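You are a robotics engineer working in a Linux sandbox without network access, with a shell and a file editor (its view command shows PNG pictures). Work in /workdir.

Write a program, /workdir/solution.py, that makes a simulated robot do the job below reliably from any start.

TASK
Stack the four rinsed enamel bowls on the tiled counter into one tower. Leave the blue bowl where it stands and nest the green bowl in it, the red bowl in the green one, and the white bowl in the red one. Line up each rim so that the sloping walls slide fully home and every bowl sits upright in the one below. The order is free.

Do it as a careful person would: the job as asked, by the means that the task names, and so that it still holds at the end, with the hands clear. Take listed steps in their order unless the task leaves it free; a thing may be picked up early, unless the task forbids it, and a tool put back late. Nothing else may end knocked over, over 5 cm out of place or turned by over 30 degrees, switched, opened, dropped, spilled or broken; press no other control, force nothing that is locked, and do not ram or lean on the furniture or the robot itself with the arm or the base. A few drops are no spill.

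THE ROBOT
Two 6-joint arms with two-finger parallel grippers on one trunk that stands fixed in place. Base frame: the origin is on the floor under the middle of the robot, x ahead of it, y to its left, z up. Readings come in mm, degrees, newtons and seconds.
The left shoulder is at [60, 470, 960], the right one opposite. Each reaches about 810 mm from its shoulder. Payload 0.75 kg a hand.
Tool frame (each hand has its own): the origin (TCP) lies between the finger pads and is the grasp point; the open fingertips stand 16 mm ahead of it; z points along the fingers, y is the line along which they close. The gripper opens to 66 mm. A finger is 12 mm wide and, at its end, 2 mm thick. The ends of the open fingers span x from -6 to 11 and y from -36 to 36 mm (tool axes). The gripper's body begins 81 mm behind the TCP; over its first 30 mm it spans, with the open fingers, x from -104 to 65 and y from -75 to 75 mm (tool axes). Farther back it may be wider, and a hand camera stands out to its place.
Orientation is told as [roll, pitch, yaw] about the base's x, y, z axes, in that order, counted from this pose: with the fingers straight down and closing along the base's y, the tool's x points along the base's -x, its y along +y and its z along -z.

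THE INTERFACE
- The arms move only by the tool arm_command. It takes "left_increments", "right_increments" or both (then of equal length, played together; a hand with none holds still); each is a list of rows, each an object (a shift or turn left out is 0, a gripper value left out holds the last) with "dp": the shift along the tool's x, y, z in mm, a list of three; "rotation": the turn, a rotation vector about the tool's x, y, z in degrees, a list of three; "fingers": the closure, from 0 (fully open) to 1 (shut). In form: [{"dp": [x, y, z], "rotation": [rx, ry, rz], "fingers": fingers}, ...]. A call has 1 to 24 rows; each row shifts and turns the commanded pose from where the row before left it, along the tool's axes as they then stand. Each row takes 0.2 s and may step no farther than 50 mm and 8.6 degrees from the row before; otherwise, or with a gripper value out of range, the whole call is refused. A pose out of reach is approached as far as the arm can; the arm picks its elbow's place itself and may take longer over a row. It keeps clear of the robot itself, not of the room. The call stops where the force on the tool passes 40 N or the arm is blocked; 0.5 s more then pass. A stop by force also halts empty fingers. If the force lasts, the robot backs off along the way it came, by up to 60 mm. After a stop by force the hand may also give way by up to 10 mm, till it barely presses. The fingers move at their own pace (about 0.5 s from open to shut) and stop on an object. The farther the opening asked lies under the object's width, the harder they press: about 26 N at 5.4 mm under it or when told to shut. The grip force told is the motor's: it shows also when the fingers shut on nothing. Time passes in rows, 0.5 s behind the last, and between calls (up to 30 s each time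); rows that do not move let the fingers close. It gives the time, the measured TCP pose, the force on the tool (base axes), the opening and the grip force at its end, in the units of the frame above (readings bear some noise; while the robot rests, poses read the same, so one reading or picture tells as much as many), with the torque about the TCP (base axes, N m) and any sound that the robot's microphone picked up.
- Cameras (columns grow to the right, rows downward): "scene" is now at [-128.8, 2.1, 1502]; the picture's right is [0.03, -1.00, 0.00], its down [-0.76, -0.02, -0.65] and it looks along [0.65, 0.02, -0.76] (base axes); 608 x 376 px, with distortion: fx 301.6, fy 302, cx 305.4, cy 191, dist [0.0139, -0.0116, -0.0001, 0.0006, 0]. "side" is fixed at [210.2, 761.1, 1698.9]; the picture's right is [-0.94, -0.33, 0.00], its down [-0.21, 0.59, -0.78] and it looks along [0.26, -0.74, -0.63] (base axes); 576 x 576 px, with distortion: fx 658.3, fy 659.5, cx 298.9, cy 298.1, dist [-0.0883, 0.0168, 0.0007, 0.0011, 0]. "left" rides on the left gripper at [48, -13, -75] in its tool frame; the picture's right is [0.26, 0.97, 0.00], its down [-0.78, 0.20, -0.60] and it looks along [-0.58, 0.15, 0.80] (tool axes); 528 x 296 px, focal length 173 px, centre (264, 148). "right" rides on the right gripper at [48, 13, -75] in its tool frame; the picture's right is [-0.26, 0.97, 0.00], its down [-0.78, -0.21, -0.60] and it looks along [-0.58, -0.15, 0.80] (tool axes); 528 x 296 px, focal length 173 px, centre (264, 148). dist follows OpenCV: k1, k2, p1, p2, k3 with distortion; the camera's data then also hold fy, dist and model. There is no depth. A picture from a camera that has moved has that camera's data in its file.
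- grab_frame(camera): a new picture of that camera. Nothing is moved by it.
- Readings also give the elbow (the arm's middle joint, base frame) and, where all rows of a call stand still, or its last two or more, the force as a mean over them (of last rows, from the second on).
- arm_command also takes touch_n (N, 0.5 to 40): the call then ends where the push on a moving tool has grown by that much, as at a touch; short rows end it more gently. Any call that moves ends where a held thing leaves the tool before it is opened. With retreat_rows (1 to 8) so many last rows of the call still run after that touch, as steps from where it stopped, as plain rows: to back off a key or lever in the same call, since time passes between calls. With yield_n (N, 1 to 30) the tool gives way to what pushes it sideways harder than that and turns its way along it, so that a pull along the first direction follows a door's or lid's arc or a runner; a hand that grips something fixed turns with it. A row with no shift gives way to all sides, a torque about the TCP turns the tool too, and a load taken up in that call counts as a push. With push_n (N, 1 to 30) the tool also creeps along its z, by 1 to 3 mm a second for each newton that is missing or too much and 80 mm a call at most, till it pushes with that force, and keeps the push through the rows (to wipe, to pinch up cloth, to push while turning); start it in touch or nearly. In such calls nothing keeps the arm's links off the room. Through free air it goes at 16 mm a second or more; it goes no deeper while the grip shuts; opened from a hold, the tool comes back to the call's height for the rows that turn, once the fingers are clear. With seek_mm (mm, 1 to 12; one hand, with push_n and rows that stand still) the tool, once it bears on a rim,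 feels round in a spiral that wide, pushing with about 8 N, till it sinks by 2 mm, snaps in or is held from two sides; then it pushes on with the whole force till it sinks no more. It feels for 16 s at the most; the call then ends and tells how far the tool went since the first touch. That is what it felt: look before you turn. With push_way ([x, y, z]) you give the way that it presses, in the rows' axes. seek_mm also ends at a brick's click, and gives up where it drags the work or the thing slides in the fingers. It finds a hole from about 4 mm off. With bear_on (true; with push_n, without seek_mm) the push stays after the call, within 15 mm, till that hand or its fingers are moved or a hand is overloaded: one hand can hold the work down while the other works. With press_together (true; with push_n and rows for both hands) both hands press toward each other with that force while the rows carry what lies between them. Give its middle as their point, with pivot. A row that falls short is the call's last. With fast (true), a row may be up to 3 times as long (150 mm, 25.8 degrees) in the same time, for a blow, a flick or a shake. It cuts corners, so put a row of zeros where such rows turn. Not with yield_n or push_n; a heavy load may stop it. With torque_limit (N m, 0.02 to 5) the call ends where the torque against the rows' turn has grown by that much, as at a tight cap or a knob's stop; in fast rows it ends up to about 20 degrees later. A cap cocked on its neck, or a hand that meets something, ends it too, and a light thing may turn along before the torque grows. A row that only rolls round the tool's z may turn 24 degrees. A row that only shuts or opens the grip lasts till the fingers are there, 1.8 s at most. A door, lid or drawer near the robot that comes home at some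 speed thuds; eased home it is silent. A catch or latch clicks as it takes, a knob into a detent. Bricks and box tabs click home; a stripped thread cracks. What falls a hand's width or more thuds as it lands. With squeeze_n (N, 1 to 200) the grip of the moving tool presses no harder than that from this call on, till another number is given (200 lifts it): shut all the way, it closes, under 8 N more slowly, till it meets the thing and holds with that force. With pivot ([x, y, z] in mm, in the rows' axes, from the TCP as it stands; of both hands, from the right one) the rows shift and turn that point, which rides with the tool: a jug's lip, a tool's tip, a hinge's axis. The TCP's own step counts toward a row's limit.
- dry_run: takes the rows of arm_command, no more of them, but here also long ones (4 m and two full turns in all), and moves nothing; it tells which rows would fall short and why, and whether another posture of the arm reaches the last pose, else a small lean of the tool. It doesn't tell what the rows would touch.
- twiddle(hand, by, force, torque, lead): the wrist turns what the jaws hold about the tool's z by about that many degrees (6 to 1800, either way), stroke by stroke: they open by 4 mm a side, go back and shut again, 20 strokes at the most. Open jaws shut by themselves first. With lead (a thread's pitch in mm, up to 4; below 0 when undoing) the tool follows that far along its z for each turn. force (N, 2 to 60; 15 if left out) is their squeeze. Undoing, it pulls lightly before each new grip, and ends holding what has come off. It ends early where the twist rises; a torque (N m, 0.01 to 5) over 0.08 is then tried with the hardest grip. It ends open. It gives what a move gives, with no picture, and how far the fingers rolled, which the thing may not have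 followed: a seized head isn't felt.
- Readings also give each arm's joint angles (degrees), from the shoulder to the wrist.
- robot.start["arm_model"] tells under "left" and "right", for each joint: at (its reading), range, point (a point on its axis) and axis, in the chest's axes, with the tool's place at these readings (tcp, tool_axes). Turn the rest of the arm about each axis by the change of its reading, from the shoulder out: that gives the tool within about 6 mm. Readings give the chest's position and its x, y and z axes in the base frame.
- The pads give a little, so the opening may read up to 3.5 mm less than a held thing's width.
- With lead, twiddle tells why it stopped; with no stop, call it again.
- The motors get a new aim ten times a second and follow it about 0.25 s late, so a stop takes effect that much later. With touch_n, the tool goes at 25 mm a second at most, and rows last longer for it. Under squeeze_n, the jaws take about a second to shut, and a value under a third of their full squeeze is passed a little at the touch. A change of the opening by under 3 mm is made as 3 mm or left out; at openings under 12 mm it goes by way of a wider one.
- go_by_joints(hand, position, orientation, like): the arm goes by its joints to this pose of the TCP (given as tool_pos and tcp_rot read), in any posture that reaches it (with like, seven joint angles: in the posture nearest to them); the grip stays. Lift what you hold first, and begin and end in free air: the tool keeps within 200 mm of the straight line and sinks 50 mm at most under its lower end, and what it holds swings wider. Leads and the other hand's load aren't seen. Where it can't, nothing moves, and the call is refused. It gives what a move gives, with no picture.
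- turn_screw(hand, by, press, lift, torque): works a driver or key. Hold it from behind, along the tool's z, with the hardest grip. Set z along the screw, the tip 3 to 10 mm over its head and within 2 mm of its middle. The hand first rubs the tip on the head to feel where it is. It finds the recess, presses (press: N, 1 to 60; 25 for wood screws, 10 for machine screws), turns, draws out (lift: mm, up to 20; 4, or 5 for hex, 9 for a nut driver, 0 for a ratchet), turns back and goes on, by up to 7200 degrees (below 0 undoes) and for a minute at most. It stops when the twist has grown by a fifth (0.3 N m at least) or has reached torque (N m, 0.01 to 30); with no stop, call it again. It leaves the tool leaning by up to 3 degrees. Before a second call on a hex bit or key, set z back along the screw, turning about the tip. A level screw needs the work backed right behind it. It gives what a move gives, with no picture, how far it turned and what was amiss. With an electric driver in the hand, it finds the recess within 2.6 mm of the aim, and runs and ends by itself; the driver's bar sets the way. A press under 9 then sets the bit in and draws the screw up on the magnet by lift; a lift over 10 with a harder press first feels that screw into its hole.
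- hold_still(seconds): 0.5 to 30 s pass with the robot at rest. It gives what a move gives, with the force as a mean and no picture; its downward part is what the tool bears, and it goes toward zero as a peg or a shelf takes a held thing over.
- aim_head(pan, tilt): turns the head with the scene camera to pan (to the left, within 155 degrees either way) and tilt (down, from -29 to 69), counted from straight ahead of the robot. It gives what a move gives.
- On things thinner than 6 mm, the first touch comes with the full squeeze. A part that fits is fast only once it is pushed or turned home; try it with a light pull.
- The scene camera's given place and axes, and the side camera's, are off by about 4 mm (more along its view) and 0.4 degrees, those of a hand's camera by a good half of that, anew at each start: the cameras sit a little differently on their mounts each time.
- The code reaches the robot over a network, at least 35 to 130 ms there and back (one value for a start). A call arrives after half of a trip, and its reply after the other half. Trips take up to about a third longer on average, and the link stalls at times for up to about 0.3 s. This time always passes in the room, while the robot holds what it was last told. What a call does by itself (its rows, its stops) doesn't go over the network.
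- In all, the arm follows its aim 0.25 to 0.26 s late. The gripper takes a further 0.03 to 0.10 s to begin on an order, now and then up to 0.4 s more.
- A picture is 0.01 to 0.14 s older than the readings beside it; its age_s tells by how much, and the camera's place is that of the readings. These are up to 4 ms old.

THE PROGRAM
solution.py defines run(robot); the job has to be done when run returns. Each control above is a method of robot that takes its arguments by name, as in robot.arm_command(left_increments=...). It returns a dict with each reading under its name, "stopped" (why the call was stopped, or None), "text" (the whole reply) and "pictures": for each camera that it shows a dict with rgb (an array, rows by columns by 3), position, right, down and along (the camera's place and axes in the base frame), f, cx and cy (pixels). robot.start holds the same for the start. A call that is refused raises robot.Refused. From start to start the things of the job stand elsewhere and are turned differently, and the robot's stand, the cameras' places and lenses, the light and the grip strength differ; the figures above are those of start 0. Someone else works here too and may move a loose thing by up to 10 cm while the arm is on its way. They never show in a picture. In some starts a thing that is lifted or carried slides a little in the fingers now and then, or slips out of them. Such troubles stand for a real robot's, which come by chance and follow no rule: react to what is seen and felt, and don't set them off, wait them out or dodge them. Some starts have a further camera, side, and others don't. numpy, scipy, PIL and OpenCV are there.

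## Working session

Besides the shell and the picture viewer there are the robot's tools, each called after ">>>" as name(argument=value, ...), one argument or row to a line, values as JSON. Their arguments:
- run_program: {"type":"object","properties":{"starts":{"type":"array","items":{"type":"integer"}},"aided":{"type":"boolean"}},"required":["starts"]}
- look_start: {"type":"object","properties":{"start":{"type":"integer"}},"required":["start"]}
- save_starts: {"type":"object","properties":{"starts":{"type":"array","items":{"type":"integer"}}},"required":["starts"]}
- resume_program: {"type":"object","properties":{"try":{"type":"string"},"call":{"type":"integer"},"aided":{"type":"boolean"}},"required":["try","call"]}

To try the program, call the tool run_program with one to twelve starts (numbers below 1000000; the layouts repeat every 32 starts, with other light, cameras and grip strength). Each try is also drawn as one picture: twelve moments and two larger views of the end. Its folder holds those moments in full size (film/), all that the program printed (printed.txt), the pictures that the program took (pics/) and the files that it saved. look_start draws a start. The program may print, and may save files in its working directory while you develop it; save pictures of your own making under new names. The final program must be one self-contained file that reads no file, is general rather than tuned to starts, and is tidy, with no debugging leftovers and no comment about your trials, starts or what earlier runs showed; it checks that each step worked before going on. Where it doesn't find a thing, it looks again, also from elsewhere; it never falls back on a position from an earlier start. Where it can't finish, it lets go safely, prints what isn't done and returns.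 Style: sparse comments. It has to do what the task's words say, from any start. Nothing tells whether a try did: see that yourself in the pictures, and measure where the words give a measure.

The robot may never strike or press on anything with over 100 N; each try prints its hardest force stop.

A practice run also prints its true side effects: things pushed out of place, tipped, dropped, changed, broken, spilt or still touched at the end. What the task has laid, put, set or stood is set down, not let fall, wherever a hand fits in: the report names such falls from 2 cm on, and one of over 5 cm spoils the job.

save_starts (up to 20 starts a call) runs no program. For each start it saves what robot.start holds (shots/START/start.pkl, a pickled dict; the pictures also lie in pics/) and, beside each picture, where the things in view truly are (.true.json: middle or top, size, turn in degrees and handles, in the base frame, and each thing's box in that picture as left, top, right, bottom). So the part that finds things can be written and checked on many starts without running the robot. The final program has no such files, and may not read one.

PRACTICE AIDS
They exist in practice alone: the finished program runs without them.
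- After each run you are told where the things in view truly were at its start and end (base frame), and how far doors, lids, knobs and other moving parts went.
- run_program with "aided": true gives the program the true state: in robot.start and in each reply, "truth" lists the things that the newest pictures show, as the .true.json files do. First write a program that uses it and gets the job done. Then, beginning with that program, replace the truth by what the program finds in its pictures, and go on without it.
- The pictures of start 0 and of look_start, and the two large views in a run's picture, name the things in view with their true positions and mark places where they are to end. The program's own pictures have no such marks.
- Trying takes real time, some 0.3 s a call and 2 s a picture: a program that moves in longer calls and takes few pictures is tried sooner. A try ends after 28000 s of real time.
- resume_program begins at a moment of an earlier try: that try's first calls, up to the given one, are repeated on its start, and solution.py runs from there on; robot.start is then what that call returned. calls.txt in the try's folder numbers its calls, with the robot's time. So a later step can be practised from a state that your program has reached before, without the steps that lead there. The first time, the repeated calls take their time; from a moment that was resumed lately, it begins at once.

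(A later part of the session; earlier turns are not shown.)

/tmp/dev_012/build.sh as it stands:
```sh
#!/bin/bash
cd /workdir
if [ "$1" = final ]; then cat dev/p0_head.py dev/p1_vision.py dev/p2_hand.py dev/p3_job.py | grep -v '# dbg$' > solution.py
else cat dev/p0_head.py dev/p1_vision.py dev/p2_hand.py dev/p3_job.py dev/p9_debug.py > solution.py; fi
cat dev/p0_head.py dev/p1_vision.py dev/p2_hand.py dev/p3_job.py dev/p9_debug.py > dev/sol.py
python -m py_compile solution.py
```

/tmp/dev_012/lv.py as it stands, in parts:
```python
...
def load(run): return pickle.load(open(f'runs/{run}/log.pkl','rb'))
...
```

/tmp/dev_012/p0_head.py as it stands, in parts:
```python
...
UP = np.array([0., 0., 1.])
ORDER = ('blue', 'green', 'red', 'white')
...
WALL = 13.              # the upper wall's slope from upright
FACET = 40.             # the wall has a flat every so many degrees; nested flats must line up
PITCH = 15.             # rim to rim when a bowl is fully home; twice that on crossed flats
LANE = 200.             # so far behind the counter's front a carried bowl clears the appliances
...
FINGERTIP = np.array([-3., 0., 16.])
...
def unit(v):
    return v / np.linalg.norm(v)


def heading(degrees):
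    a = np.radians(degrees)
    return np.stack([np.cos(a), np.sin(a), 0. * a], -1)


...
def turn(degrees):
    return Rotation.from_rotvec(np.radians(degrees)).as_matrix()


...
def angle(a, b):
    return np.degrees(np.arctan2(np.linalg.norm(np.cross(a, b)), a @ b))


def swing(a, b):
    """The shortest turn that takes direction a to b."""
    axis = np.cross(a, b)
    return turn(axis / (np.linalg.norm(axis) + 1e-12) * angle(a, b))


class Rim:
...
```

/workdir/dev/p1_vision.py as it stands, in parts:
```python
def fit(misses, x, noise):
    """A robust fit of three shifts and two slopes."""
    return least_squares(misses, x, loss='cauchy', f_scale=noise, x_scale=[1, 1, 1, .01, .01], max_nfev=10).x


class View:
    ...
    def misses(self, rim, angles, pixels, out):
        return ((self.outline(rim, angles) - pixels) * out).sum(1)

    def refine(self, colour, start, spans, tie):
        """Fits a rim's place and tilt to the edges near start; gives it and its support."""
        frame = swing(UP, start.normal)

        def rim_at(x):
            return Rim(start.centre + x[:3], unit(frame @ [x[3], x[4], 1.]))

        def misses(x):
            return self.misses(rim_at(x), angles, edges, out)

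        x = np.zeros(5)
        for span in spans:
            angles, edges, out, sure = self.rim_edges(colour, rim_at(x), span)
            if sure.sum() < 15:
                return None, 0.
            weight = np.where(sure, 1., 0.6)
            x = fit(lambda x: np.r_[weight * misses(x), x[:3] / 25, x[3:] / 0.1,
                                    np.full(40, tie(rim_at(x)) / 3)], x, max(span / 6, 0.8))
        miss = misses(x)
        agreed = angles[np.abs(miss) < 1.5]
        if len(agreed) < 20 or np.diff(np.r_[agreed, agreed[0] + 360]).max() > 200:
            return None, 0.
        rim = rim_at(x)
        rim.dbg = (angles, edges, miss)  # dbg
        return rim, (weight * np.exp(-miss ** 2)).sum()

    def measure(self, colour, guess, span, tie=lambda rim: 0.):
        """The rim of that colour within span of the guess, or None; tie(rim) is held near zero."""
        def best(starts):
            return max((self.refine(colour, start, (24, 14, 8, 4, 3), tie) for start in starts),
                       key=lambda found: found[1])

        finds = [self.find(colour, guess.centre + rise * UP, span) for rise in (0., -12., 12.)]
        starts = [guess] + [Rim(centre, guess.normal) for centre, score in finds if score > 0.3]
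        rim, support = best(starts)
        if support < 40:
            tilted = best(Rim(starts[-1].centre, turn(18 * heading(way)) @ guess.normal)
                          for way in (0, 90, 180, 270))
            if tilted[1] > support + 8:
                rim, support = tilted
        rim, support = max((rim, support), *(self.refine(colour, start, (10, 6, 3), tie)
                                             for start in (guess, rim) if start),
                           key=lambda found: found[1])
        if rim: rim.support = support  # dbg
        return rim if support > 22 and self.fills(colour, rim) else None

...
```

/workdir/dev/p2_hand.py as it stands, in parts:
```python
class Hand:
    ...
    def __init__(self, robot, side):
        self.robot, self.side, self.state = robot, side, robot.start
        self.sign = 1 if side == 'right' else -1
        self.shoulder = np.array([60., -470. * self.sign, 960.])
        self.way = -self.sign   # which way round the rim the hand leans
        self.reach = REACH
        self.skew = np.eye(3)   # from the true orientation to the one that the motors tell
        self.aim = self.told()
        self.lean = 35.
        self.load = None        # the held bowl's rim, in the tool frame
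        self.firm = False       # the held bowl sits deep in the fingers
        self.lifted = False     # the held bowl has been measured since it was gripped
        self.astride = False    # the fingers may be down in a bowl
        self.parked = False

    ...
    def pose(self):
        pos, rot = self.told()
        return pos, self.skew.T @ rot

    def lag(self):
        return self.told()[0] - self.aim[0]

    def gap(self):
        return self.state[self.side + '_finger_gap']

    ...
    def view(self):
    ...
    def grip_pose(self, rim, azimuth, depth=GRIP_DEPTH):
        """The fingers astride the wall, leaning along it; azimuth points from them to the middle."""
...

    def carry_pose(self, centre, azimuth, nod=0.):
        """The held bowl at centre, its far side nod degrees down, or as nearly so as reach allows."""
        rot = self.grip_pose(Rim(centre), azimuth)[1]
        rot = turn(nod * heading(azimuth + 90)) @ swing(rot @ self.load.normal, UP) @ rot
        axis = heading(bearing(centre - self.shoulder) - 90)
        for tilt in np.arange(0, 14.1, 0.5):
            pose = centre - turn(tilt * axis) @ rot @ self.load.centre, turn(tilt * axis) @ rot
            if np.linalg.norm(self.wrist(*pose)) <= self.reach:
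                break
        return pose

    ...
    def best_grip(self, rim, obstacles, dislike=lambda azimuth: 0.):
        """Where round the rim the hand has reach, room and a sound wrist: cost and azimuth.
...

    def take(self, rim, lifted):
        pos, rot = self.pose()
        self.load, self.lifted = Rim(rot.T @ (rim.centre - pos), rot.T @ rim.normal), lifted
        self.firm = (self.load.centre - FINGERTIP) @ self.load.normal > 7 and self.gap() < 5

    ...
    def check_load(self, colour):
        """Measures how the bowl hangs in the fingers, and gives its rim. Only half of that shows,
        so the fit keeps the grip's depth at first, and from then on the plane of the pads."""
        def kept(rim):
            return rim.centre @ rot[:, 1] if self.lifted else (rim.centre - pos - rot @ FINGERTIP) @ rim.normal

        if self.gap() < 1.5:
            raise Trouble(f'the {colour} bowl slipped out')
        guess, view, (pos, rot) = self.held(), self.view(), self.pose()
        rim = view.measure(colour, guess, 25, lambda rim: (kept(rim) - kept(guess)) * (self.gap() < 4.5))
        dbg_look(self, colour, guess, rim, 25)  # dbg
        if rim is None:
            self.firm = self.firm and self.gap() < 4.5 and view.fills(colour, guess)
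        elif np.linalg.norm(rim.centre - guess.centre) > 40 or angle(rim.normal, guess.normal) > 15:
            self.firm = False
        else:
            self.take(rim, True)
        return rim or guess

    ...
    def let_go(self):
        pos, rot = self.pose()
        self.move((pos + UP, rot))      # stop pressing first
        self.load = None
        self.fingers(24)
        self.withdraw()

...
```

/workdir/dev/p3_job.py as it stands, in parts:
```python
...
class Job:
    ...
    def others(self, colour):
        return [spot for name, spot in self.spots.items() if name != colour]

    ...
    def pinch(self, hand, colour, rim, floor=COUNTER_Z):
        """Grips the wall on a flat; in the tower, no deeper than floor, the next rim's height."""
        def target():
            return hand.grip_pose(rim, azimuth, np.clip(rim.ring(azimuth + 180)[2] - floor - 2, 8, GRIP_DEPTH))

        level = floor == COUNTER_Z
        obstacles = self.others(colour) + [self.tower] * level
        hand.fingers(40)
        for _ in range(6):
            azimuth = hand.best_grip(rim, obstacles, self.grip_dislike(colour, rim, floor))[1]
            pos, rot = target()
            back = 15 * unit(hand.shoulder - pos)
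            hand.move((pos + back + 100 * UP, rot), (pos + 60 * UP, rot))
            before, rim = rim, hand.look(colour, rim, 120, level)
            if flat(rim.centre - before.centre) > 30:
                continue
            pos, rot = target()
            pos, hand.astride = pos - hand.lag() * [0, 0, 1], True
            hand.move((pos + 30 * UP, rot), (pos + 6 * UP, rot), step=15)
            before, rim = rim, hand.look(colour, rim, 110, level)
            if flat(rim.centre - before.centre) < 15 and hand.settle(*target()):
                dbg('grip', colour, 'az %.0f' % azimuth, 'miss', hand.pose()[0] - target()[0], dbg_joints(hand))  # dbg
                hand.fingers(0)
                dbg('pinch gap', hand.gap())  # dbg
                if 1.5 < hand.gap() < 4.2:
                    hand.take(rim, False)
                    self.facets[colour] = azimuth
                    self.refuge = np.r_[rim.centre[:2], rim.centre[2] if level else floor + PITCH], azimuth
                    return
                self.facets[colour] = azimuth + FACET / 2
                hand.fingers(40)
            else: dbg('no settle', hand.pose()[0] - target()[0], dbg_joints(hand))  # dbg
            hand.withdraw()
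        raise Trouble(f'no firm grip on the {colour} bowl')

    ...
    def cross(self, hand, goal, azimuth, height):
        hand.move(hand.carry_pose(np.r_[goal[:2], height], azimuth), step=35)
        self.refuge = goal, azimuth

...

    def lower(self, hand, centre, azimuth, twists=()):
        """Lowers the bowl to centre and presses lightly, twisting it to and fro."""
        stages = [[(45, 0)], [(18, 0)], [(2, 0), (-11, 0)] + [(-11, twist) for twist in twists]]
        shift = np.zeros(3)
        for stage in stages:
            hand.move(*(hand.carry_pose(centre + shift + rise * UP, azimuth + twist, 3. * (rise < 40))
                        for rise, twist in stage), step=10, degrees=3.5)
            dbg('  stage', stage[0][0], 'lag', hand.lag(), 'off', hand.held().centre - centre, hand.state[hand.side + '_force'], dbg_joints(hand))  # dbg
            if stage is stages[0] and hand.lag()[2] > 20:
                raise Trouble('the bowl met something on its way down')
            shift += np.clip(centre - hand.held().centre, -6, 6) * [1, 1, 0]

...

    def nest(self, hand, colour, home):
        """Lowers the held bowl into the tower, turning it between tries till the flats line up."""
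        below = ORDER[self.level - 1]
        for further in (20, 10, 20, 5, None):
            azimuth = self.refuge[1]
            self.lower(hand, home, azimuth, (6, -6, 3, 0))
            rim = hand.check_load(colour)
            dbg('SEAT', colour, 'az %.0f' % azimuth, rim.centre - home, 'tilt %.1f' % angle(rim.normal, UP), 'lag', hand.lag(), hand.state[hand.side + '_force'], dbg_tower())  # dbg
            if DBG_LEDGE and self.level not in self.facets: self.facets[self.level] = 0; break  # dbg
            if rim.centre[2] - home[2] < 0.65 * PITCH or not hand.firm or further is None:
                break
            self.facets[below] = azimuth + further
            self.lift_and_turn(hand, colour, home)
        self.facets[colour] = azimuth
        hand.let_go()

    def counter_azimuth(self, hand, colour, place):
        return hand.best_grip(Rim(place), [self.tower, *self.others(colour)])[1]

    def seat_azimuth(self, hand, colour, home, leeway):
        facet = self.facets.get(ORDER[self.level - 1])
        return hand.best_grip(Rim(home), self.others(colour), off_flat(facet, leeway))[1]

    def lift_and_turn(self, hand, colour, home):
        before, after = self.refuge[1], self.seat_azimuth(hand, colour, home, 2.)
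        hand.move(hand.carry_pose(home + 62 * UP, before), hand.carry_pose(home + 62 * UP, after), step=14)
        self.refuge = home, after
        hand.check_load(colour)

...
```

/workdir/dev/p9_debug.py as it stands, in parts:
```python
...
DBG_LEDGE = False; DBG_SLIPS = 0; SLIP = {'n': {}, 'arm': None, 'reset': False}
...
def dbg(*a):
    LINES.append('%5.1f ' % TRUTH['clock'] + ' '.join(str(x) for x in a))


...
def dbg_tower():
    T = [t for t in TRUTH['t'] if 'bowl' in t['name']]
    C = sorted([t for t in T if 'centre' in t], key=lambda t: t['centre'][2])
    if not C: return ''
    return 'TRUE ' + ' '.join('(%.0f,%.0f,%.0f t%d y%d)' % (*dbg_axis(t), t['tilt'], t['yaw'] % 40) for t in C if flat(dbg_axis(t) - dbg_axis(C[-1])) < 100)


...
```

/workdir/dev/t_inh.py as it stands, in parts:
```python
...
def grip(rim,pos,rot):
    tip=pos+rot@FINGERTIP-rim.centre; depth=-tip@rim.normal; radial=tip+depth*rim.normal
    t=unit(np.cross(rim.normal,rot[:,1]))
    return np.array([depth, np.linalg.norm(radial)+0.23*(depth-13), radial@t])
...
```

```bash
cd /workdir && python - <<'E'
import re
def sub(f,a,b):
    s=open(f).read(); assert s.count(a)==1,(f,a,s.count(a)); open(f,'w').write(s.replace(a,b))
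f='dev/p0_head.py'
sub(f,"PITCH = 15. ","SHIFTS = (20, 10, 20, 5, 20, 10)    # turns, one after another, that try out all of a facet\nPITCH = 15. ")
f='dev/p1_vision.py'
sub(f,"""            x = fit(lambda x: np.r_[weight * misses(x), x[:3] / 25, x[3:] / 0.1,
                                    np.full(40, tie(rim_at(x)) / 3)], x, max(span / 6, 0.8))""",
"""            x = fit(lambda x: np.r_[weight * misses(x), x[:3] / 25, x[3:] / 0.1,
                                    np.tile(tie(rim_at(x)) if tie else [], 40)], x, max(span / 6, 0.8))""")
sub(f,"agreed[0] + 360]).max() > 200:","agreed[0] + 360]).max() > (260 if tie else 200):")
sub(f,"tie=lambda rim: 0.):","tie=None):")
f='dev/p2_hand.py'
sub(f,"        self.lifted = False     # the held bowl has been measured since it was gripped\n","")
sub(f,'''    def carry_pose(self, centre, azimuth, nod=0.):
        """The held bowl at centre, its far side nod degrees down, or as nearly so as reach allows."""
        rot = self.grip_pose(Rim(centre), azimuth)[1]
        rot = turn(nod * heading(azimuth + 90)) @ swing(rot @ self.load.normal, UP) @ rot
''','''    def carry_pose(self, centre, azimuth, normal=UP):
        """The held bowl at centre and facing along normal, or as nearly so as reach allows."""
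        rot = self.grip_pose(Rim(centre), azimuth)[1]
        rot = swing(rot @ self.load.normal, normal) @ rot
''')
sub(f,'''    def take(self, rim, lifted):
        pos, rot = self.pose()
        self.load, self.lifted = Rim(rot.T @ (rim.centre - pos), rot.T @ rim.normal), lifted
''','''    def take(self, rim):
        pos, rot = self.pose()
        self.load = Rim(rot.T @ (rim.centre - pos), rot.T @ rim.normal)
''')
sub(f,'''        so the fit keeps the grip's depth at first, and from then on the plane of the pads."""
        def kept(rim):
            return rim.centre @ rot[:, 1] if self.lifted else (rim.centre - pos - rot @ FINGERTIP) @ rim.normal

''','''        so the fit is tied to a wall between the fingertips, near where they gripped it."""
        def tie(rim):
            tip = pos + rot @ FINGERTIP - rim.centre
            depth = -tip @ rim.normal
            out = np.linalg.norm(tip + depth * rim.normal) + np.tan(np.radians(WALL)) * depth - 69.5
            slide = tip - (pos + rot @ FINGERTIP - guess.centre)
            along = tip @ unit(np.cross(rim.normal, rot[:, 1]))
            return np.array([depth / 12, out / 4, along / 9])

''')
sub(f,'''            slide = tip - (pos + rot @ FINGERTIP - guess.centre)
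''','')
sub(f,"        def tie(rim):\n","        def grip(rim):\n")
sub(f,"        rim = view.measure(colour, guess, 25, lambda rim: (kept(rim) - kept(guess)) * (self.gap() < 4.5))\n",
"        before = grip(guess) * [1, 0, 1]\n        rim = view.measure(colour, guess, 25, (lambda rim: grip(rim) - before) if self.gap() < 4.5 else None)\n")
sub(f,"self.take(rim, True)","self.take(rim)")
sub(f,'''    def gap(self):''','''    def give(self):
        """The turn by which the wrist falls short of its aim."""
        return self.pose()[1] @ self.aim[1].T @ self.skew

    def gap(self):''')
f='dev/p3_job.py'
sub(f,"hand.take(rim, False)","hand.take(rim)")
sub(f,"obstacles = self.others(colour) + [self.tower] * level","obstacles = self.others(colour) + ([self.tower] if level else [])")
sub(f,"        for _ in range(6):\n            azimuth = hand.best_grip(rim, obstacles","        for further in SHIFTS:\n            azimuth = hand.best_grip(rim, obstacles")
sub(f,"                self.facets[colour] = azimuth + FACET / 2\n","                self.facets[colour] = azimuth + further\n")
sub(f,'''    def lower(self, hand, centre, azimuth, twists=()):
        """Lowers the bowl to centre and presses lightly, twisting it to and fro."""
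''','''    def lower(self, hand, centre, azimuth, twists=(), slant=None):
        """Lowers the bowl to centre and presses lightly, twisting it to and fro. The press tips it
        toward the fingers, so it comes down slanted the other way."""
        slant = UP + 0.05 * heading(azimuth) if slant is None else slant
''')
sub(f,"azimuth + twist, 3. * (rise < 40))","azimuth + twist, slant if rise < 40 else UP)")
s=open(f).read()
a=s.index("    def nest(self"); b=s.index("    def counter_azimuth")
s=s[:a]+'''    def nest(self, hand, colour, home):
        """Lowers the held bowl into the tower. Between tries it is righted if it sits askew, or
        turned if its flats don't line up."""
        slant, rightings = None, 0
        for further in (*SHIFTS, None):
            self.lower(hand, home, self.refuge[1], (6, -6, 3, 0), slant)
            rim = hand.check_load(colour)
            tilt, caught = angle(rim.normal, UP), rim.centre[2] - home[2] > 0.65 * PITCH
            dbg('SEAT', colour, 'az %.0f' % self.refuge[1], rim.centre - home, 'tilt %.1f' % tilt, np.degrees(rim.normal[:2]), 'give', np.degrees((hand.give() @ UP)[:2]), 'lag', hand.lag(), hand.state[hand.side + '_force'], dbg_tower())  # dbg
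            if DBG_LEDGE and self.level not in self.facets: self.facets[self.level] = 0; break  # dbg
            if not hand.firm or further is None:
                break
            if tilt > (6 if caught else 2.5) and rightings < 2:
                slant, rightings = hand.give().T @ UP, rightings + 1
            elif caught:
                self.facets[ORDER[self.level - 1]] = self.refuge[1] + further
                self.lift_and_turn(hand, colour, home)
            else:
                break
        self.facets[colour] = self.refuge[1]
        hand.let_go()

'''+s[b:]
open(f,'w').write(s)
E
dev/build.sh; sed -n '/def check_load/,/def withdraw/p' dev/p2_hand.py
```

```text
    def check_load(self, colour):
        """Measures how the bowl hangs in the fingers, and gives its rim. Only half of that shows,
        so the fit is tied to a wall between the fingertips, near where they gripped it."""
        def grip(rim):
            tip = pos + rot @ FINGERTIP - rim.centre
            depth = -tip @ rim.normal
            out = np.linalg.norm(tip + depth * rim.normal) + np.tan(np.radians(WALL)) * depth - 69.5
            along = tip @ unit(np.cross(rim.normal, rot[:, 1]))
            return np.array([depth / 12, out / 4, along / 9])

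        if self.gap() < 1.5:
            raise Trouble(f'the {colour} bowl slipped out')
        guess, view, (pos, rot) = self.held(), self.view(), self.pose()
        before = grip(guess) * [1, 0, 1]
        rim = view.measure(colour, guess, 25, (lambda rim: grip(rim) - before) if self.gap() < 4.5 else None)
        dbg_look(self, colour, guess, rim, 25)  # dbg
        if rim is None:
            self.firm = self.firm and self.gap() < 4.5 and view.fills(colour, guess)
        elif np.linalg.norm(rim.centre - guess.centre) > 40 or angle(rim.normal, guess.normal) > 15:
            self.firm = False
        else:
            self.take(rim)
        return rim or guess

    def withdraw(self):
```

>>> run_program(
  starts=[4,6,5,17,13,1],
  aided=true,
)

```text
start 4: the program ran to its end; ended at 182 s after 141 calls; force stops 0; side effects: none; picture: runs/016_start4/film.png
truly, at the start (base frame, mm): enamel bowl middle [499.0, -215.0, 951.0], turned 78.0 degrees; enamel bowl top [532.0, 0.0, 924.0], turned -86.0 degrees; enamel bowl middle [589.0, 256.0, 951.0], turned 125.0 degrees; enamel bowl top [499.0, -217.0, 924.0], turned 78.0 degrees; enamel bowl middle [541.0, -481.0, 951.0], turned -118.0 degrees; enamel bowl top [590.0, 254.0, 924.0], turned 125.0 degrees; enamel bowl middle [532.0, -2.0, 951.0], turned -86.0 degrees
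truly, at the end (base frame, mm): enamel bowl middle [550.0, -12.0, 966.0], turned 48.0 degrees; enamel bowl middle [550.0, -12.0, 981.0], turned 48.0 degrees; enamel bowl top [549.0, -14.0, 939.0], turned 48.0 degrees; enamel bowl middle [550.0, -16.0, 996.0], turned -72.0 degrees; enamel bowl top [549.0, -14.0, 954.0], turned 48.0 degrees; pink dish cloth middle [337.0, -734.0, 921.0], its own corners [[233.0, -636.0, 921.0], [237.0, -833.0, 921.0], [436.0, -829.0, 921.0], [431.0, -632.0, 921.0]], 100% lying open; stove oven dial middle [340.0, 657.0, 833.0], turned to 0.0 degrees (shut 0.0, open 260.0); stove front right knob middle [341.0, 814.0, 833.0], turned to 0.0 degrees (shut 0.0, open 160.0)
truly, parts that move: stove oven dial turns from 0 (shut) to 260 (open) degrees: 0 at the start, 0 to 0 on the way, 0 at the end; stove front right knob turns from 0 (shut) to 160 (open) degrees: 0 at the start, 0 to 0 on the way, 0 at the end; left hot plate heat dial turns from 210 (shut) to 0 (open) degrees: 210 at the start, 210 to 210 on the way, 210 at the end; blender speed dial turns from 0 (shut) to 110 (open) degrees: 0 at the start, 0 to 0 on the way, 0 at the end; right hot plate heat dial turns from 210 (shut) to 0 (open) degrees: 210 at the start, 210 to 210 on the way, 210 at the end; dish cabinet right drawer slides from 0 (shut) to 312 (open) mm: 0 at the start, 0 to 0 on the way, 0 at the end; dish cabinet left drawer slides from 0 (shut) to 312 (open) mm: 0 at the start, 0 to 0 on the way, 0 at the end
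All four bowls are nested.

start 6: the program ran to its end; ended at 337 s after 283 calls; force stops 0; side effects: none; picture: runs/016_start6/film.png
truly, at the start (base frame, mm): enamel bowl middle [663.0, -192.0, 951.0], turned 27.0 degrees; enamel bowl top [635.0, 29.0, 924.0], turned -172.0 degrees; enamel bowl middle [556.0, 216.0, 951.0], turned 10.0 degrees; enamel bowl top [661.0, -193.0, 924.0], turned 27.0 degrees; enamel bowl middle [575.0, -403.0, 951.0], turned 176.0 degrees; enamel bowl top [554.0, 216.0, 924.0], turned 10.0 degrees; pink dish cloth middle [437.0, -734.0, 921.0], its own corners [[333.0, -636.0, 921.0], [337.0, -833.0, 921.0], [536.0, -829.0, 921.0], [531.0, -632.0, 921.0]], 100% lying open; stove oven dial middle [440.0, 657.0, 833.0], turned to 0.0 degrees (shut 0.0, open 260.0)
truly, at the end (base frame, mm): enamel bowl middle [634.0, 38.0, 966.0], turned 76.0 degrees; enamel bowl top [634.0, 35.0, 924.0], turned -164.0 degrees; enamel bowl middle [636.0, 34.0, 981.0], turned -44.0 degrees; enamel bowl top [634.0, 35.0, 939.0], turned 76.0 degrees; enamel bowl middle [633.0, 33.0, 996.0], turned -124.0 degrees; enamel bowl top [634.0, 35.0, 954.0], turned -44.0 degrees; pink dish cloth middle [437.0, -734.0, 921.0], its own corners [[333.0, -636.0, 921.0], [337.0, -833.0, 921.0], [536.0, -829.0, 921.0], [531.0, -632.0, 921.0]], 100% lying open; stove oven dial middle [440.0, 657.0, 833.0], turned to 0.0 degrees (shut 0.0, open 260.0); stove front right knob middle [441.0, 814.0, 833.0], turned to 0.0 degrees (shut 0.0, open 160.0)
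truly, parts that move: stove oven dial turns from 0 (shut) to 260 (open) degrees: 0 at the start, 0 to 0 on the way, 0 at the end; stove front right knob turns from 0 (shut) to 160 (open) degrees: 0 at the start, 0 to 0 on the way, 0 at the end; left hot plate heat dial turns from 210 (shut) to 0 (open) degrees: 210 at the start, 210 to 210 on the way, 210 at the end; right hot plate heat dial turns from 210 (shut) to 0 (open) degrees: 210 at the start, 210 to 210 on the way, 210 at the end; dish cabinet right drawer slides from 0 (shut) to 312 (open) mm: 0 at the start, 0 to 0 on the way, 0 at the end; blender speed dial turns from 0 (shut) to 110 (open) degrees: 0 at the start, 0 to 0 on the way, 0 at the end; dish cabinet left drawer slides from 0 (shut) to 312 (open) mm: 0 at the start, 0 to 0 on the way, 0 at the end
Setback: the green bowl slid in the fingers.
Setback: no firm grip on the red bowl.
All four bowls are nested.

start 5: the program ran to its end; ended at 197 s after 162 calls; force stops 0; side effects: none; picture: runs/016_start5/film.png
truly, at the start (base frame, mm): enamel bowl middle [523.0, -218.0, 951.0], turned -180.0 degrees; enamel bowl top [606.0, 30.0, 924.0], turned -83.0 degrees; enamel bowl middle [674.0, 258.0, 951.0], turned 2.0 degrees; enamel bowl top [525.0, -218.0, 924.0], turned -180.0 degrees; enamel bowl middle [543.0, -451.0, 951.0], turned -44.0 degrees; enamel bowl top [672.0, 258.0, 924.0], turned 2.0 degrees; stove oven dial middle [390.0, 658.0, 833.0], turned to 0.0 degrees (shut 0.0, open 260.0); enamel bowl middle [606.0, 28.0, 951.0], turned -83.0 degrees
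truly, at the end (base frame, mm): enamel bowl middle [619.0, 30.0, 966.0], turned -125.0 degrees; enamel bowl top [620.0, 32.0, 924.0], turned -85.0 degrees; enamel bowl middle [622.0, 30.0, 981.0], turned -45.0 degrees; enamel bowl top [620.0, 32.0, 939.0], turned -125.0 degrees; enamel bowl middle [622.0, 33.0, 996.0], turned 35.0 degrees; enamel bowl top [620.0, 32.0, 954.0], turned -45.0 degrees; pink dish cloth middle [387.0, -734.0, 921.0], its own corners [[283.0, -636.0, 921.0], [287.0, -833.0, 921.0], [486.0, -829.0, 921.0], [481.0, -632.0, 921.0]], 100% lying open; stove oven dial middle [390.0, 658.0, 833.0], turned to 0.0 degrees (shut 0.0, open 260.0); stove front right knob middle [390.0, 814.0, 833.0], turned to 0.0 degrees (shut 0.0, open 160.0)
truly, parts that move: stove oven dial turns from 0 (shut) to 260 (open) degrees: 0 at the start, 0 to 0 on the way, 0 at the end; stove front right knob turns from 0 (shut) to 160 (open) degrees: 0 at the start, 0 to 0 on the way, 0 at the end; right hot plate heat dial turns from 210 (shut) to 0 (open) degrees: 210 at the start, 210 to 210 on the way, 210 at the end; left hot plate heat dial turns from 210 (shut) to 0 (open) degrees: 210 at the start, 210 to 210 on the way, 210 at the end; dish cabinet right drawer slides from 0 (shut) to 312 (open) mm: 0 at the start, 0 to 0 on the way, 0 at the end; blender speed dial turns from 0 (shut) to 110 (open) degrees: 0 at the start, 0 to 0 on the way, 0 at the end; dish cabinet left drawer slides from 0 (shut) to 312 (open) mm: 0 at the start, 0 to 0 on the way, 0 at the end
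All four bowls are nested.

start 17: the program ran to its end; ended at 177 s after 144 calls; force stops 0; side effects: none; picture: runs/016_start17/film.png
truly, at the start (base frame, mm): enamel bowl middle [522.0, -200.0, 951.0], turned 32.0 degrees; enamel bowl top [641.0, 76.0, 924.0], turned -87.0 degrees; enamel bowl middle [604.0, 309.0, 951.0], turned 112.0 degrees; enamel bowl top [520.0, -201.0, 924.0], turned 32.0 degrees; enamel bowl middle [540.0, -433.0, 951.0], turned 17.0 degrees; enamel bowl top [605.0, 307.0, 924.0], turned 112.0 degrees; enamel bowl middle [641.0, 74.0, 951.0], turned -87.0 degrees
truly, at the end (base frame, mm): enamel bowl middle [651.0, 82.0, 966.0], turned 41.0 degrees; enamel bowl top [649.0, 80.0, 924.0], turned -79.0 degrees; enamel bowl middle [650.0, 83.0, 981.0], turned 81.0 degrees; enamel bowl top [649.0, 80.0, 939.0], turned 41.0 degrees; enamel bowl middle [651.0, 82.0, 996.0], turned 41.0 degrees; enamel bowl top [649.0, 80.0, 954.0], turned 81.0 degrees; pink dish cloth middle [387.0, -734.0, 921.0], its own corners [[283.0, -636.0, 921.0], [287.0, -833.0, 921.0], [486.0, -829.0, 921.0], [481.0, -632.0, 921.0]], 100% lying open; stove oven dial middle [390.0, 657.0, 833.0], turned to 0.0 degrees (shut 0.0, open 260.0); stove front right knob middle [391.0, 814.0, 833.0], turned to 0.0 degrees (shut 0.0, open 160.0)
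truly, parts that move: stove oven dial turns from 0 (shut) to 260 (open) degrees: 0 at the start, 0 to 0 on the way, 0 at the end; stove front right knob turns from 0 (shut) to 160 (open) degrees: 0 at the start, 0 to 0 on the way, 0 at the end; left hot plate heat dial turns from 210 (shut) to 0 (open) degrees: 210 at the start, 210 to 210 on the way, 210 at the end; right hot plate heat dial turns from 210 (shut) to 0 (open) degrees: 210 at the start, 210 to 210 on the way, 210 at the end; dish cabinet right drawer slides from 0 (shut) to 312 (open) mm: 0 at the start, 0 to 0 on the way, 0 at the end; blender speed dial turns from 0 (shut) to 110 (open) degrees: 0 at the start, 0 to 0 on the way, 0 at the end; dish cabinet left drawer slides from 0 (shut) to 312 (open) mm: 0 at the start, 0 to 0 on the way, 0 at the end
All four bowls are nested.

start 13: the program ran to its end; ended at 171 s after 146 calls; force stops 0; side effects: none; picture: runs/016_start13/film.png
truly, at the start (base frame, mm): enamel bowl middle [516.0, -195.0, 951.0], turned -97.0 degrees; enamel bowl top [631.0, 86.0, 924.0], turned -10.0 degrees; enamel bowl middle [604.0, 331.0, 951.0], turned -57.0 degrees; enamel bowl top [516.0, -193.0, 924.0], turned -97.0 degrees; enamel bowl middle [541.0, -495.0, 951.0], turned -32.0 degrees; enamel bowl middle [633.0, 85.0, 951.0], turned -10.0 degrees
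truly, at the end (base frame, mm): enamel bowl middle [638.0, 81.0, 966.0], turned -82.0 degrees; enamel bowl top [637.0, 83.0, 924.0], turned -2.0 degrees; enamel bowl middle [638.0, 81.0, 981.0], turned -82.0 degrees; enamel bowl top [637.0, 83.0, 939.0], turned -82.0 degrees; enamel bowl middle [640.0, 84.0, 997.0], turned -2.0 degrees; enamel bowl top [637.0, 83.0, 954.0], turned -82.0 degrees; pink dish cloth middle [387.0, -734.0, 921.0], its own corners [[283.0, -636.0, 921.0], [287.0, -833.0, 921.0], [486.0, -829.0, 921.0], [481.0, -632.0, 921.0]], 100% lying open; stove oven dial middle [390.0, 657.0, 833.0], turned to 0.0 degrees (shut 0.0, open 260.0); stove front right knob middle [391.0, 814.0, 833.0], turned to 0.0 degrees (shut 0.0, open 160.0)
truly, parts that move: stove oven dial turns from 0 (shut) to 260 (open) degrees: 0 at the start, 0 to 0 on the way, 0 at the end; stove front right knob turns from 0 (shut) to 160 (open) degrees: 0 at the start, 0 to 0 on the way, 0 at the end; left hot plate heat dial turns from 210 (shut) to 0 (open) degrees: 210 at the start, 210 to 210 on the way, 210 at the end; right hot plate heat dial turns from 210 (shut) to 0 (open) degrees: 210 at the start, 210 to 210 on the way, 210 at the end; dish cabinet right drawer slides from 0 (shut) to 312 (open) mm: 0 at the start, 0 to 0 on the way, 0 at the end; blender speed dial turns from 0 (shut) to 110 (open) degrees: 0 at the start, 0 to 0 on the way, 0 at the end; dish cabinet left drawer slides from 0 (shut) to 312 (open) mm: 0 at the start, 0 to 0 on the way, 0 at the end
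All four bowls are nested.

start 1: the program ran to its end; ended at 144 s after 122 calls; force stops 0; side effects: none; picture: runs/016_start1/film.png
truly, at the start (base frame, mm): enamel bowl middle [504.0, -210.0, 951.0], turned 90.0 degrees; enamel bowl top [594.0, -34.0, 924.0], turned 4.0 degrees; enamel bowl middle [519.0, 234.0, 951.0], turned -68.0 degrees; enamel bowl top [504.0, -212.0, 924.0], turned 90.0 degrees; enamel bowl middle [525.0, -457.0, 951.0], turned 79.0 degrees; enamel bowl top [518.0, 236.0, 924.0], turned -68.0 degrees; enamel bowl middle [596.0, -34.0, 951.0], turned 4.0 degrees
truly, at the end (base frame, mm): enamel bowl middle [591.0, -35.0, 966.0], turned 126.0 degrees; enamel bowl top [592.0, -37.0, 924.0], turned 6.0 degrees; enamel bowl middle [593.0, -39.0, 981.0], turned -74.0 degrees; enamel bowl top [592.0, -37.0, 939.0], turned 126.0 degrees; enamel bowl middle [591.0, -35.0, 996.0], turned 126.0 degrees; enamel bowl top [593.0, -37.0, 954.0], turned -74.0 degrees; pink dish cloth middle [387.0, -734.0, 921.0], its own corners [[283.0, -636.0, 921.0], [287.0, -833.0, 921.0], [486.0, -829.0, 921.0], [481.0, -632.0, 921.0]], 100% lying open; stove oven dial middle [390.0, 658.0, 833.0], turned to 0.0 degrees (shut 0.0, open 260.0); stove front right knob middle [390.0, 814.0, 833.0], turned to 0.0 degrees (shut 0.0, open 160.0)
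truly, parts that move: stove oven dial turns from 0 (shut) to 260 (open) degrees: 0 at the start, 0 to 0 on the way, 0 at the end; stove front right knob turns from 0 (shut) to 160 (open) degrees: 0 at the start, 0 to 0 on the way, 0 at the end; left hot plate heat dial turns from 210 (shut) to 0 (open) degrees: 210 at the start, 210 to 210 on the way, 210 at the end; right hot plate heat dial turns from 210 (shut) to 0 (open) degrees: 210 at the start, 210 to 210 on the way, 210 at the end; blender speed dial turns from 0 (shut) to 110 (open) degrees: 0 at the start, 0 to 0 on the way, 0 at the end; dish cabinet right drawer slides from 0 (shut) to 312 (open) mm: 0 at the start, 0 to 0 on the way, 0 at the end; dish cabinet left drawer slides from 0 (shut) to 312 (open) mm: 0 at the start, 0 to 0 on the way, 0 at the end
All four bowls are nested.
```

```bash
cd /workdir && cat > dev/sm.sh <<'E'
#!/bin/bash
for r in runs/$1_*; do echo "== $r  pinches: $(grep -E 'pinch gap|no settle' $r/notes.txt | awk '{printf "%s ", ($2=="no")?"NS":$4}')"; grep -E "SEAT|HEAD|TROUBLE|STOP|Error|SLIPTEST${2:+|$2}" $r/notes.txt | sed -E 's/ +/ /g; s/\[ /[/g; s/front.*//; s/lag \[[^]]*\] \[[^]]*\]//' | cut -c1-200; done
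E
chmod +x dev/sm.sh; dev/sm.sh 016
```

```text
== runs/016_start1  pinches: 5.1 3.2 3.2 3.2 3.2 
 41.0 SEAT green az 86 [1. 1. 3.2] tilt 1.1 [0.4 -1. ] give [-1. -1.5]  TRUE (596,-33,981 t1 y6) (596,-33,996 t1 y6)
 49.6 HEAD green 12 rise -2.3 tilt 1.9 TRUE (596,-33,996 t0 y7)
 98.1 SEAT red az 86 [2.6 1.6 1. ] tilt 0.5 [0.3 -0.4] give [-1. -1.2]  TRUE (593,-35,981 t0 y5) (593,-35,996 t0 y5) (593,-36,1013 t2 y5)
106.3 HEAD red 30 rise -3.1 tilt 2.6 TRUE (593,-35,996 t0 y5) (593,-36,1012 t2 y5)
135.8 SEAT white az 86 [2.4 0.3 0.6] tilt 2.4 [1.9 -1.3] give [-0.7 -1. ]  TRUE (593,-36,981 t0 y6) (592,-37,996 t0 y6) (592,-37,1011 t0 y6) (592,-37,1026 t0 y6)
144.1 HEAD white 42 rise 1.1 tilt 1.0 TRUE (592,-37,996 t0 y6) (592,-37,1011 t0 y6) (592,-37,1026 t0 y6)
== runs/016_start13  pinches: 6.5 3.1 3.1 3.1 3.1 3.1 
 69.5 SEAT green az -80 [0.1 -0.6 2.5] tilt 0.3 [0.3 0.1] give [-0.7 1.1]  TRUE (631,82,981 t0 y38) (631,82,997 t2 y39)
 77.7 HEAD green 19 rise -1.7 tilt 4.4 TRUE (631,83,996 t0 y38)
104.1 SEAT red az -80 [3.1 1.9 6.4] tilt 1.5 [-0.7 -1.3] give [-1.4 0.8]  TRUE (633,84,982 t2 y38) (633,84,997 t2 y38) (633,86,1015 t2 y39)
112.3 HEAD red 31 rise -2.7 tilt 2.0 TRUE (633,83,996 t0 y38) (633,83,1011 t0 y38)
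162.7 SEAT white az -80 [3.2 1.7 5.8] tilt 1.6 [-0.8 -1.4] give [-1.5 0.8]  TRUE (637,83,981 t1 y39) (637,83,997 t1 y39) (637,84,1012 t1 y39) (637,85,1029 t2 y39)
171.1 HEAD white 49 rise 3.1 tilt 1.5 TRUE (638,83,996 t0 y38) (638,83,1011 t0 y38) (638,84,1027 t1 y38)
== runs/016_start17  pinches: 3.1 3.1 6.5 3.1 3.1 3.1 
 60.7 SEAT green az -80 [-0.2 1.2 0.2] tilt 1.4 [-0.6 1.2] give [-0.2 1.1]  TRUE (642,76,981 t0 y39) (642,77,996 t0 y39)
 69.5 HEAD green 17 rise -2.6 tilt 4.2 TRUE (642,77,996 t0 y0)
106.3 SEAT red az -80 [0.6 -1. 5.8] tilt 0.2 [-0.2 -0.1] give [-1.1 1.1]  TRUE (645,78,982 t1 y39) (644,79,997 t1 y39) (644,78,1012 t2 y39)
115.0 HEAD red 31 rise -4.7 tilt 2.1 TRUE (645,78,996 t0 y0) (645,78,1011 t0 y0)
168.0 SEAT white az -80 [2.6 1.5 3.8] tilt 0.6 [0.6 -0.1] give [-1. 1.1]  TRUE (650,80,981 t0 y1) (649,81,996 t0 y1) (650,81,1011 t0 y1) (649,81,1026 t0 y1)
176.6 HEAD white 49 rise 1.0 tilt 1.0 TRUE (649,81,996 t0 y1) (650,81,1011 t0 y1) (649,81,1026 t0 y1)
== runs/016_start4  pinches: 3.1 6.8 3.1 3.1 
 33.6 SEAT green az 91 [3. -2.3 20.4] tilt 1.6 [1.1 -1.3] give [-2.1 -2.4]  TRUE (535,-2,983 t4 y35) (535,-5,1014 t1 y11)
 42.0 SEAT green az 71 [1.1 0.8 7.1] tilt 0.9 [-0.1 -0.9] give [-1.1 -1. ]  TRUE (534,-2,981 t0 y31) (533,-1,996 t1 y31)
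 50.4 HEAD green 13 rise -2.0 tilt 2.3 TRUE (533,-2,996 t0 y31)
 86.0 SEAT red az -90 [1.3 2.7 9.6] tilt 2.7 [-2.6 -0.7] give [-1.8 1.3]  TRUE (536,-1,983 t4 y33) (535,1,998 t4 y33) (536,3,1017 t3 y33)
 92.7 SEAT red az -90 [3. 3.7 10.8] tilt 1.6 [-1.5 0.5] give [-1.9 1.6]  TRUE (540,-2,984 t5 y34) (539,-0,999 t5 y34) (539,2,1015 t3 y34)
101.1 SEAT red az -80 [5.1 0.9 15.9] tilt 1.7 [-0.6 1.6] give [-2.3 1.9]  TRUE (543,-1,981 t1 y39) (543,-0,996 t1 y39) (543,-1,1020 t5 y4)
109.8 SEAT red az -100 [1.2 1.3 20.1] tilt 11.6 [6.8 9.3] give [-1.5 2.7]  TRUE (538,0,981 t0 y36) (537,1,996 t0 y36) (533,-6,1025 t13 y20)
116.7 SEAT red az -100 [2.5 -5.8 9.8] tilt 3.3 [1.3 -3. ] give [-1.5 2.3]  TRUE (538,-9,981 t0 y23) (538,-9,996 t0 y23) (537,-8,1016 t3 y21)
125.2 SEAT red az -80 [5.4 2. 22.9] tilt 2.7 [-0.6 2.6] give [-2.7 2.4]  TRUE (541,-2,982 t3 y22) (541,-1,997 t3 y22) (542,-0,1029 t6 y1)
134.3 SEAT red az -110 [5.5 -0.6 12.2] tilt 0.3 [0. -0.3] give [-2. 2.]  TRUE (543,-11,982 t2 y13) (543,-10,997 t2 y13) (543,-10,1013 t4 y13)
143.0 HEAD red 37 rise -3.5 tilt 0.5 TRUE (543,-10,996 t0 y13) (543,-10,1011 t0 y13)
173.3 SEAT white az 90 [3.5 -1.4 4.1] tilt 1.1 [-0.8 -0.8] give [-1.1 -1.5]  TRUE (549,-14,981 t0 y8) (549,-14,996 t0 y8) (549,-14,1011 t0 y8) (549,-14,1027 t1 y8)
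181.6 HEAD white 49 rise 0.7 tilt 0.8 TRUE (549,-14,996 t0 y8) (549,-14,1011 t0 y8) (549,-14,1026 t0 y8)
== runs/016_start5  pinches: 5.9 3.1 3.9 7.4 3.1 7.0 3.1 3.9 
 69.9 SEAT green az -86 [2.2 1.3 1.2] tilt 1.9 [-1.9 0.5] give [-1.2 0.4]  TRUE (613,28,981 t1 y34) (612,29,996 t1 y34)
 79.2 HEAD green 19 rise -1.6 tilt 2.2 TRUE (613,29,996 t0 y34)
116.4 SEAT red az -85 [2.1 4. 2.5] tilt 0.8 [0.4 -0.7] give [-1.4 0.2]  TRUE (615,33,981 t0 y38) (615,34,996 t0 y38) (614,33,1011 t0 y38)
125.8 HEAD red 33 rise -2.2 tilt 0.6 TRUE (614,34,996 t0 y38) (614,33,1011 t0 y38)
188.0 SEAT white az -85 [1.8 -0.1 4.1] tilt 1.3 [-1.3 0.2] give [-1.5 0.6]  TRUE (620,32,982 t2 y35) (619,33,997 t2 y35) (618,33,1012 t2 y35) (618,33,1028 t2 y35)
197.1 HEAD white 53 rise 2.1 tilt 1.2 TRUE (620,32,996 t0 y35) (620,32,1011 t0 y35) (620,32,1026 t0 y35)
== runs/016_start6  pinches: 4.2 5.8 3.2 3.2 4.0 8.8 5.0 8.6 4.8 5.4 9.6 4.0 3.4 NS 4.0 3.6 
 35.4 TROUBLE the green bowl slid in the fingers
 96.4 SEAT green az -80 [2.2 2.4 9.3] tilt 6.4 [-5. 4.] give [-2. 1.]  TRUE (638,31,981 t0 y36) (641,29,1006 t6 y2)
102.8 SEAT green az -80 [3.2 1.8 4.8] tilt 5.3 [-5.2 0.8] give [-2.2 0.7]  TRUE (641,28,982 t2 y2) (642,30,1001 t5 y4)
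109.5 SEAT green az -80 [1.4 0.6 5.1] tilt 4.2 [-4. 1.3] give [-2.3 -0.1]  TRUE (639,27,983 t3 y3) (640,29,1001 t4 y4)
118.9 HEAD green 27 rise -2.2 tilt 3.0 TRUE (640,28,997 t1 y1)
182.1 TROUBLE no firm grip on the red bowl
210.8 SEAT red az -84 [6.7 0.4 4.8] tilt 0.9 [-0.9 -0.1] give [-1.5 0.6]  TRUE (640,30,981 t1 y38) (641,30,997 t2 y38) (641,31,1015 t4 y39)
219.8 HEAD red 53 rise -3.1 tilt 1.7 TRUE (641,30,996 t0 y39) (640,29,1012 t1 y39)
284.2 SEAT white az -86 [4.5 2.1 5.2] tilt 2.8 [-2.6 1. ] give [-1.6 0.7]  TRUE (641,32,981 t0 y37) (641,32,996 t0 y37) (641,32,1011 t1 y37) (643,32,1031 t7 y38)
290.6 SEAT white az -86 [-0.8 1.6 4.9] tilt 2.2 [-2.1 0.5] give [-2. 0.9]  TRUE (636,31,981 t0 y39) (636,31,996 t0 y39) (636,31,1011 t0 y39) (638,31,1030 t6 y39)
300.4 HEAD white 74 rise 1.9 tilt 5.1 TRUE (636,32,996 t0 y39) (635,31,1011 t0 y39) (638,32,1030 t5 y39)
300.4 RESEAT left 1 52
319.9 SEAT white az -106 [2. 1.8 18.8] tilt 1.7 [-1.7 0.2] give [-2.5 1.5]  TRUE (632,30,983 t3 y30) (632,31,998 t3 y30) (633,32,1013 t3 y31) (634,34,1043 t3 y15)
328.3 SEAT white az -86 [2.6 2.5 -1. ] tilt 0.6 [0.2 0.6] give [-0.9 0.5]  TRUE (634,36,981 t0 y36) (634,35,996 t0 y36) (634,36,1011 t0 y36) (635,35,1028 t2 y36)
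337.2 HEAD white 82 rise 0.3 tilt 1.4 TRUE (633,36,996 t0 y36) (634,36,1011 t0 y36) (634,35,1026 t0 y36)
```

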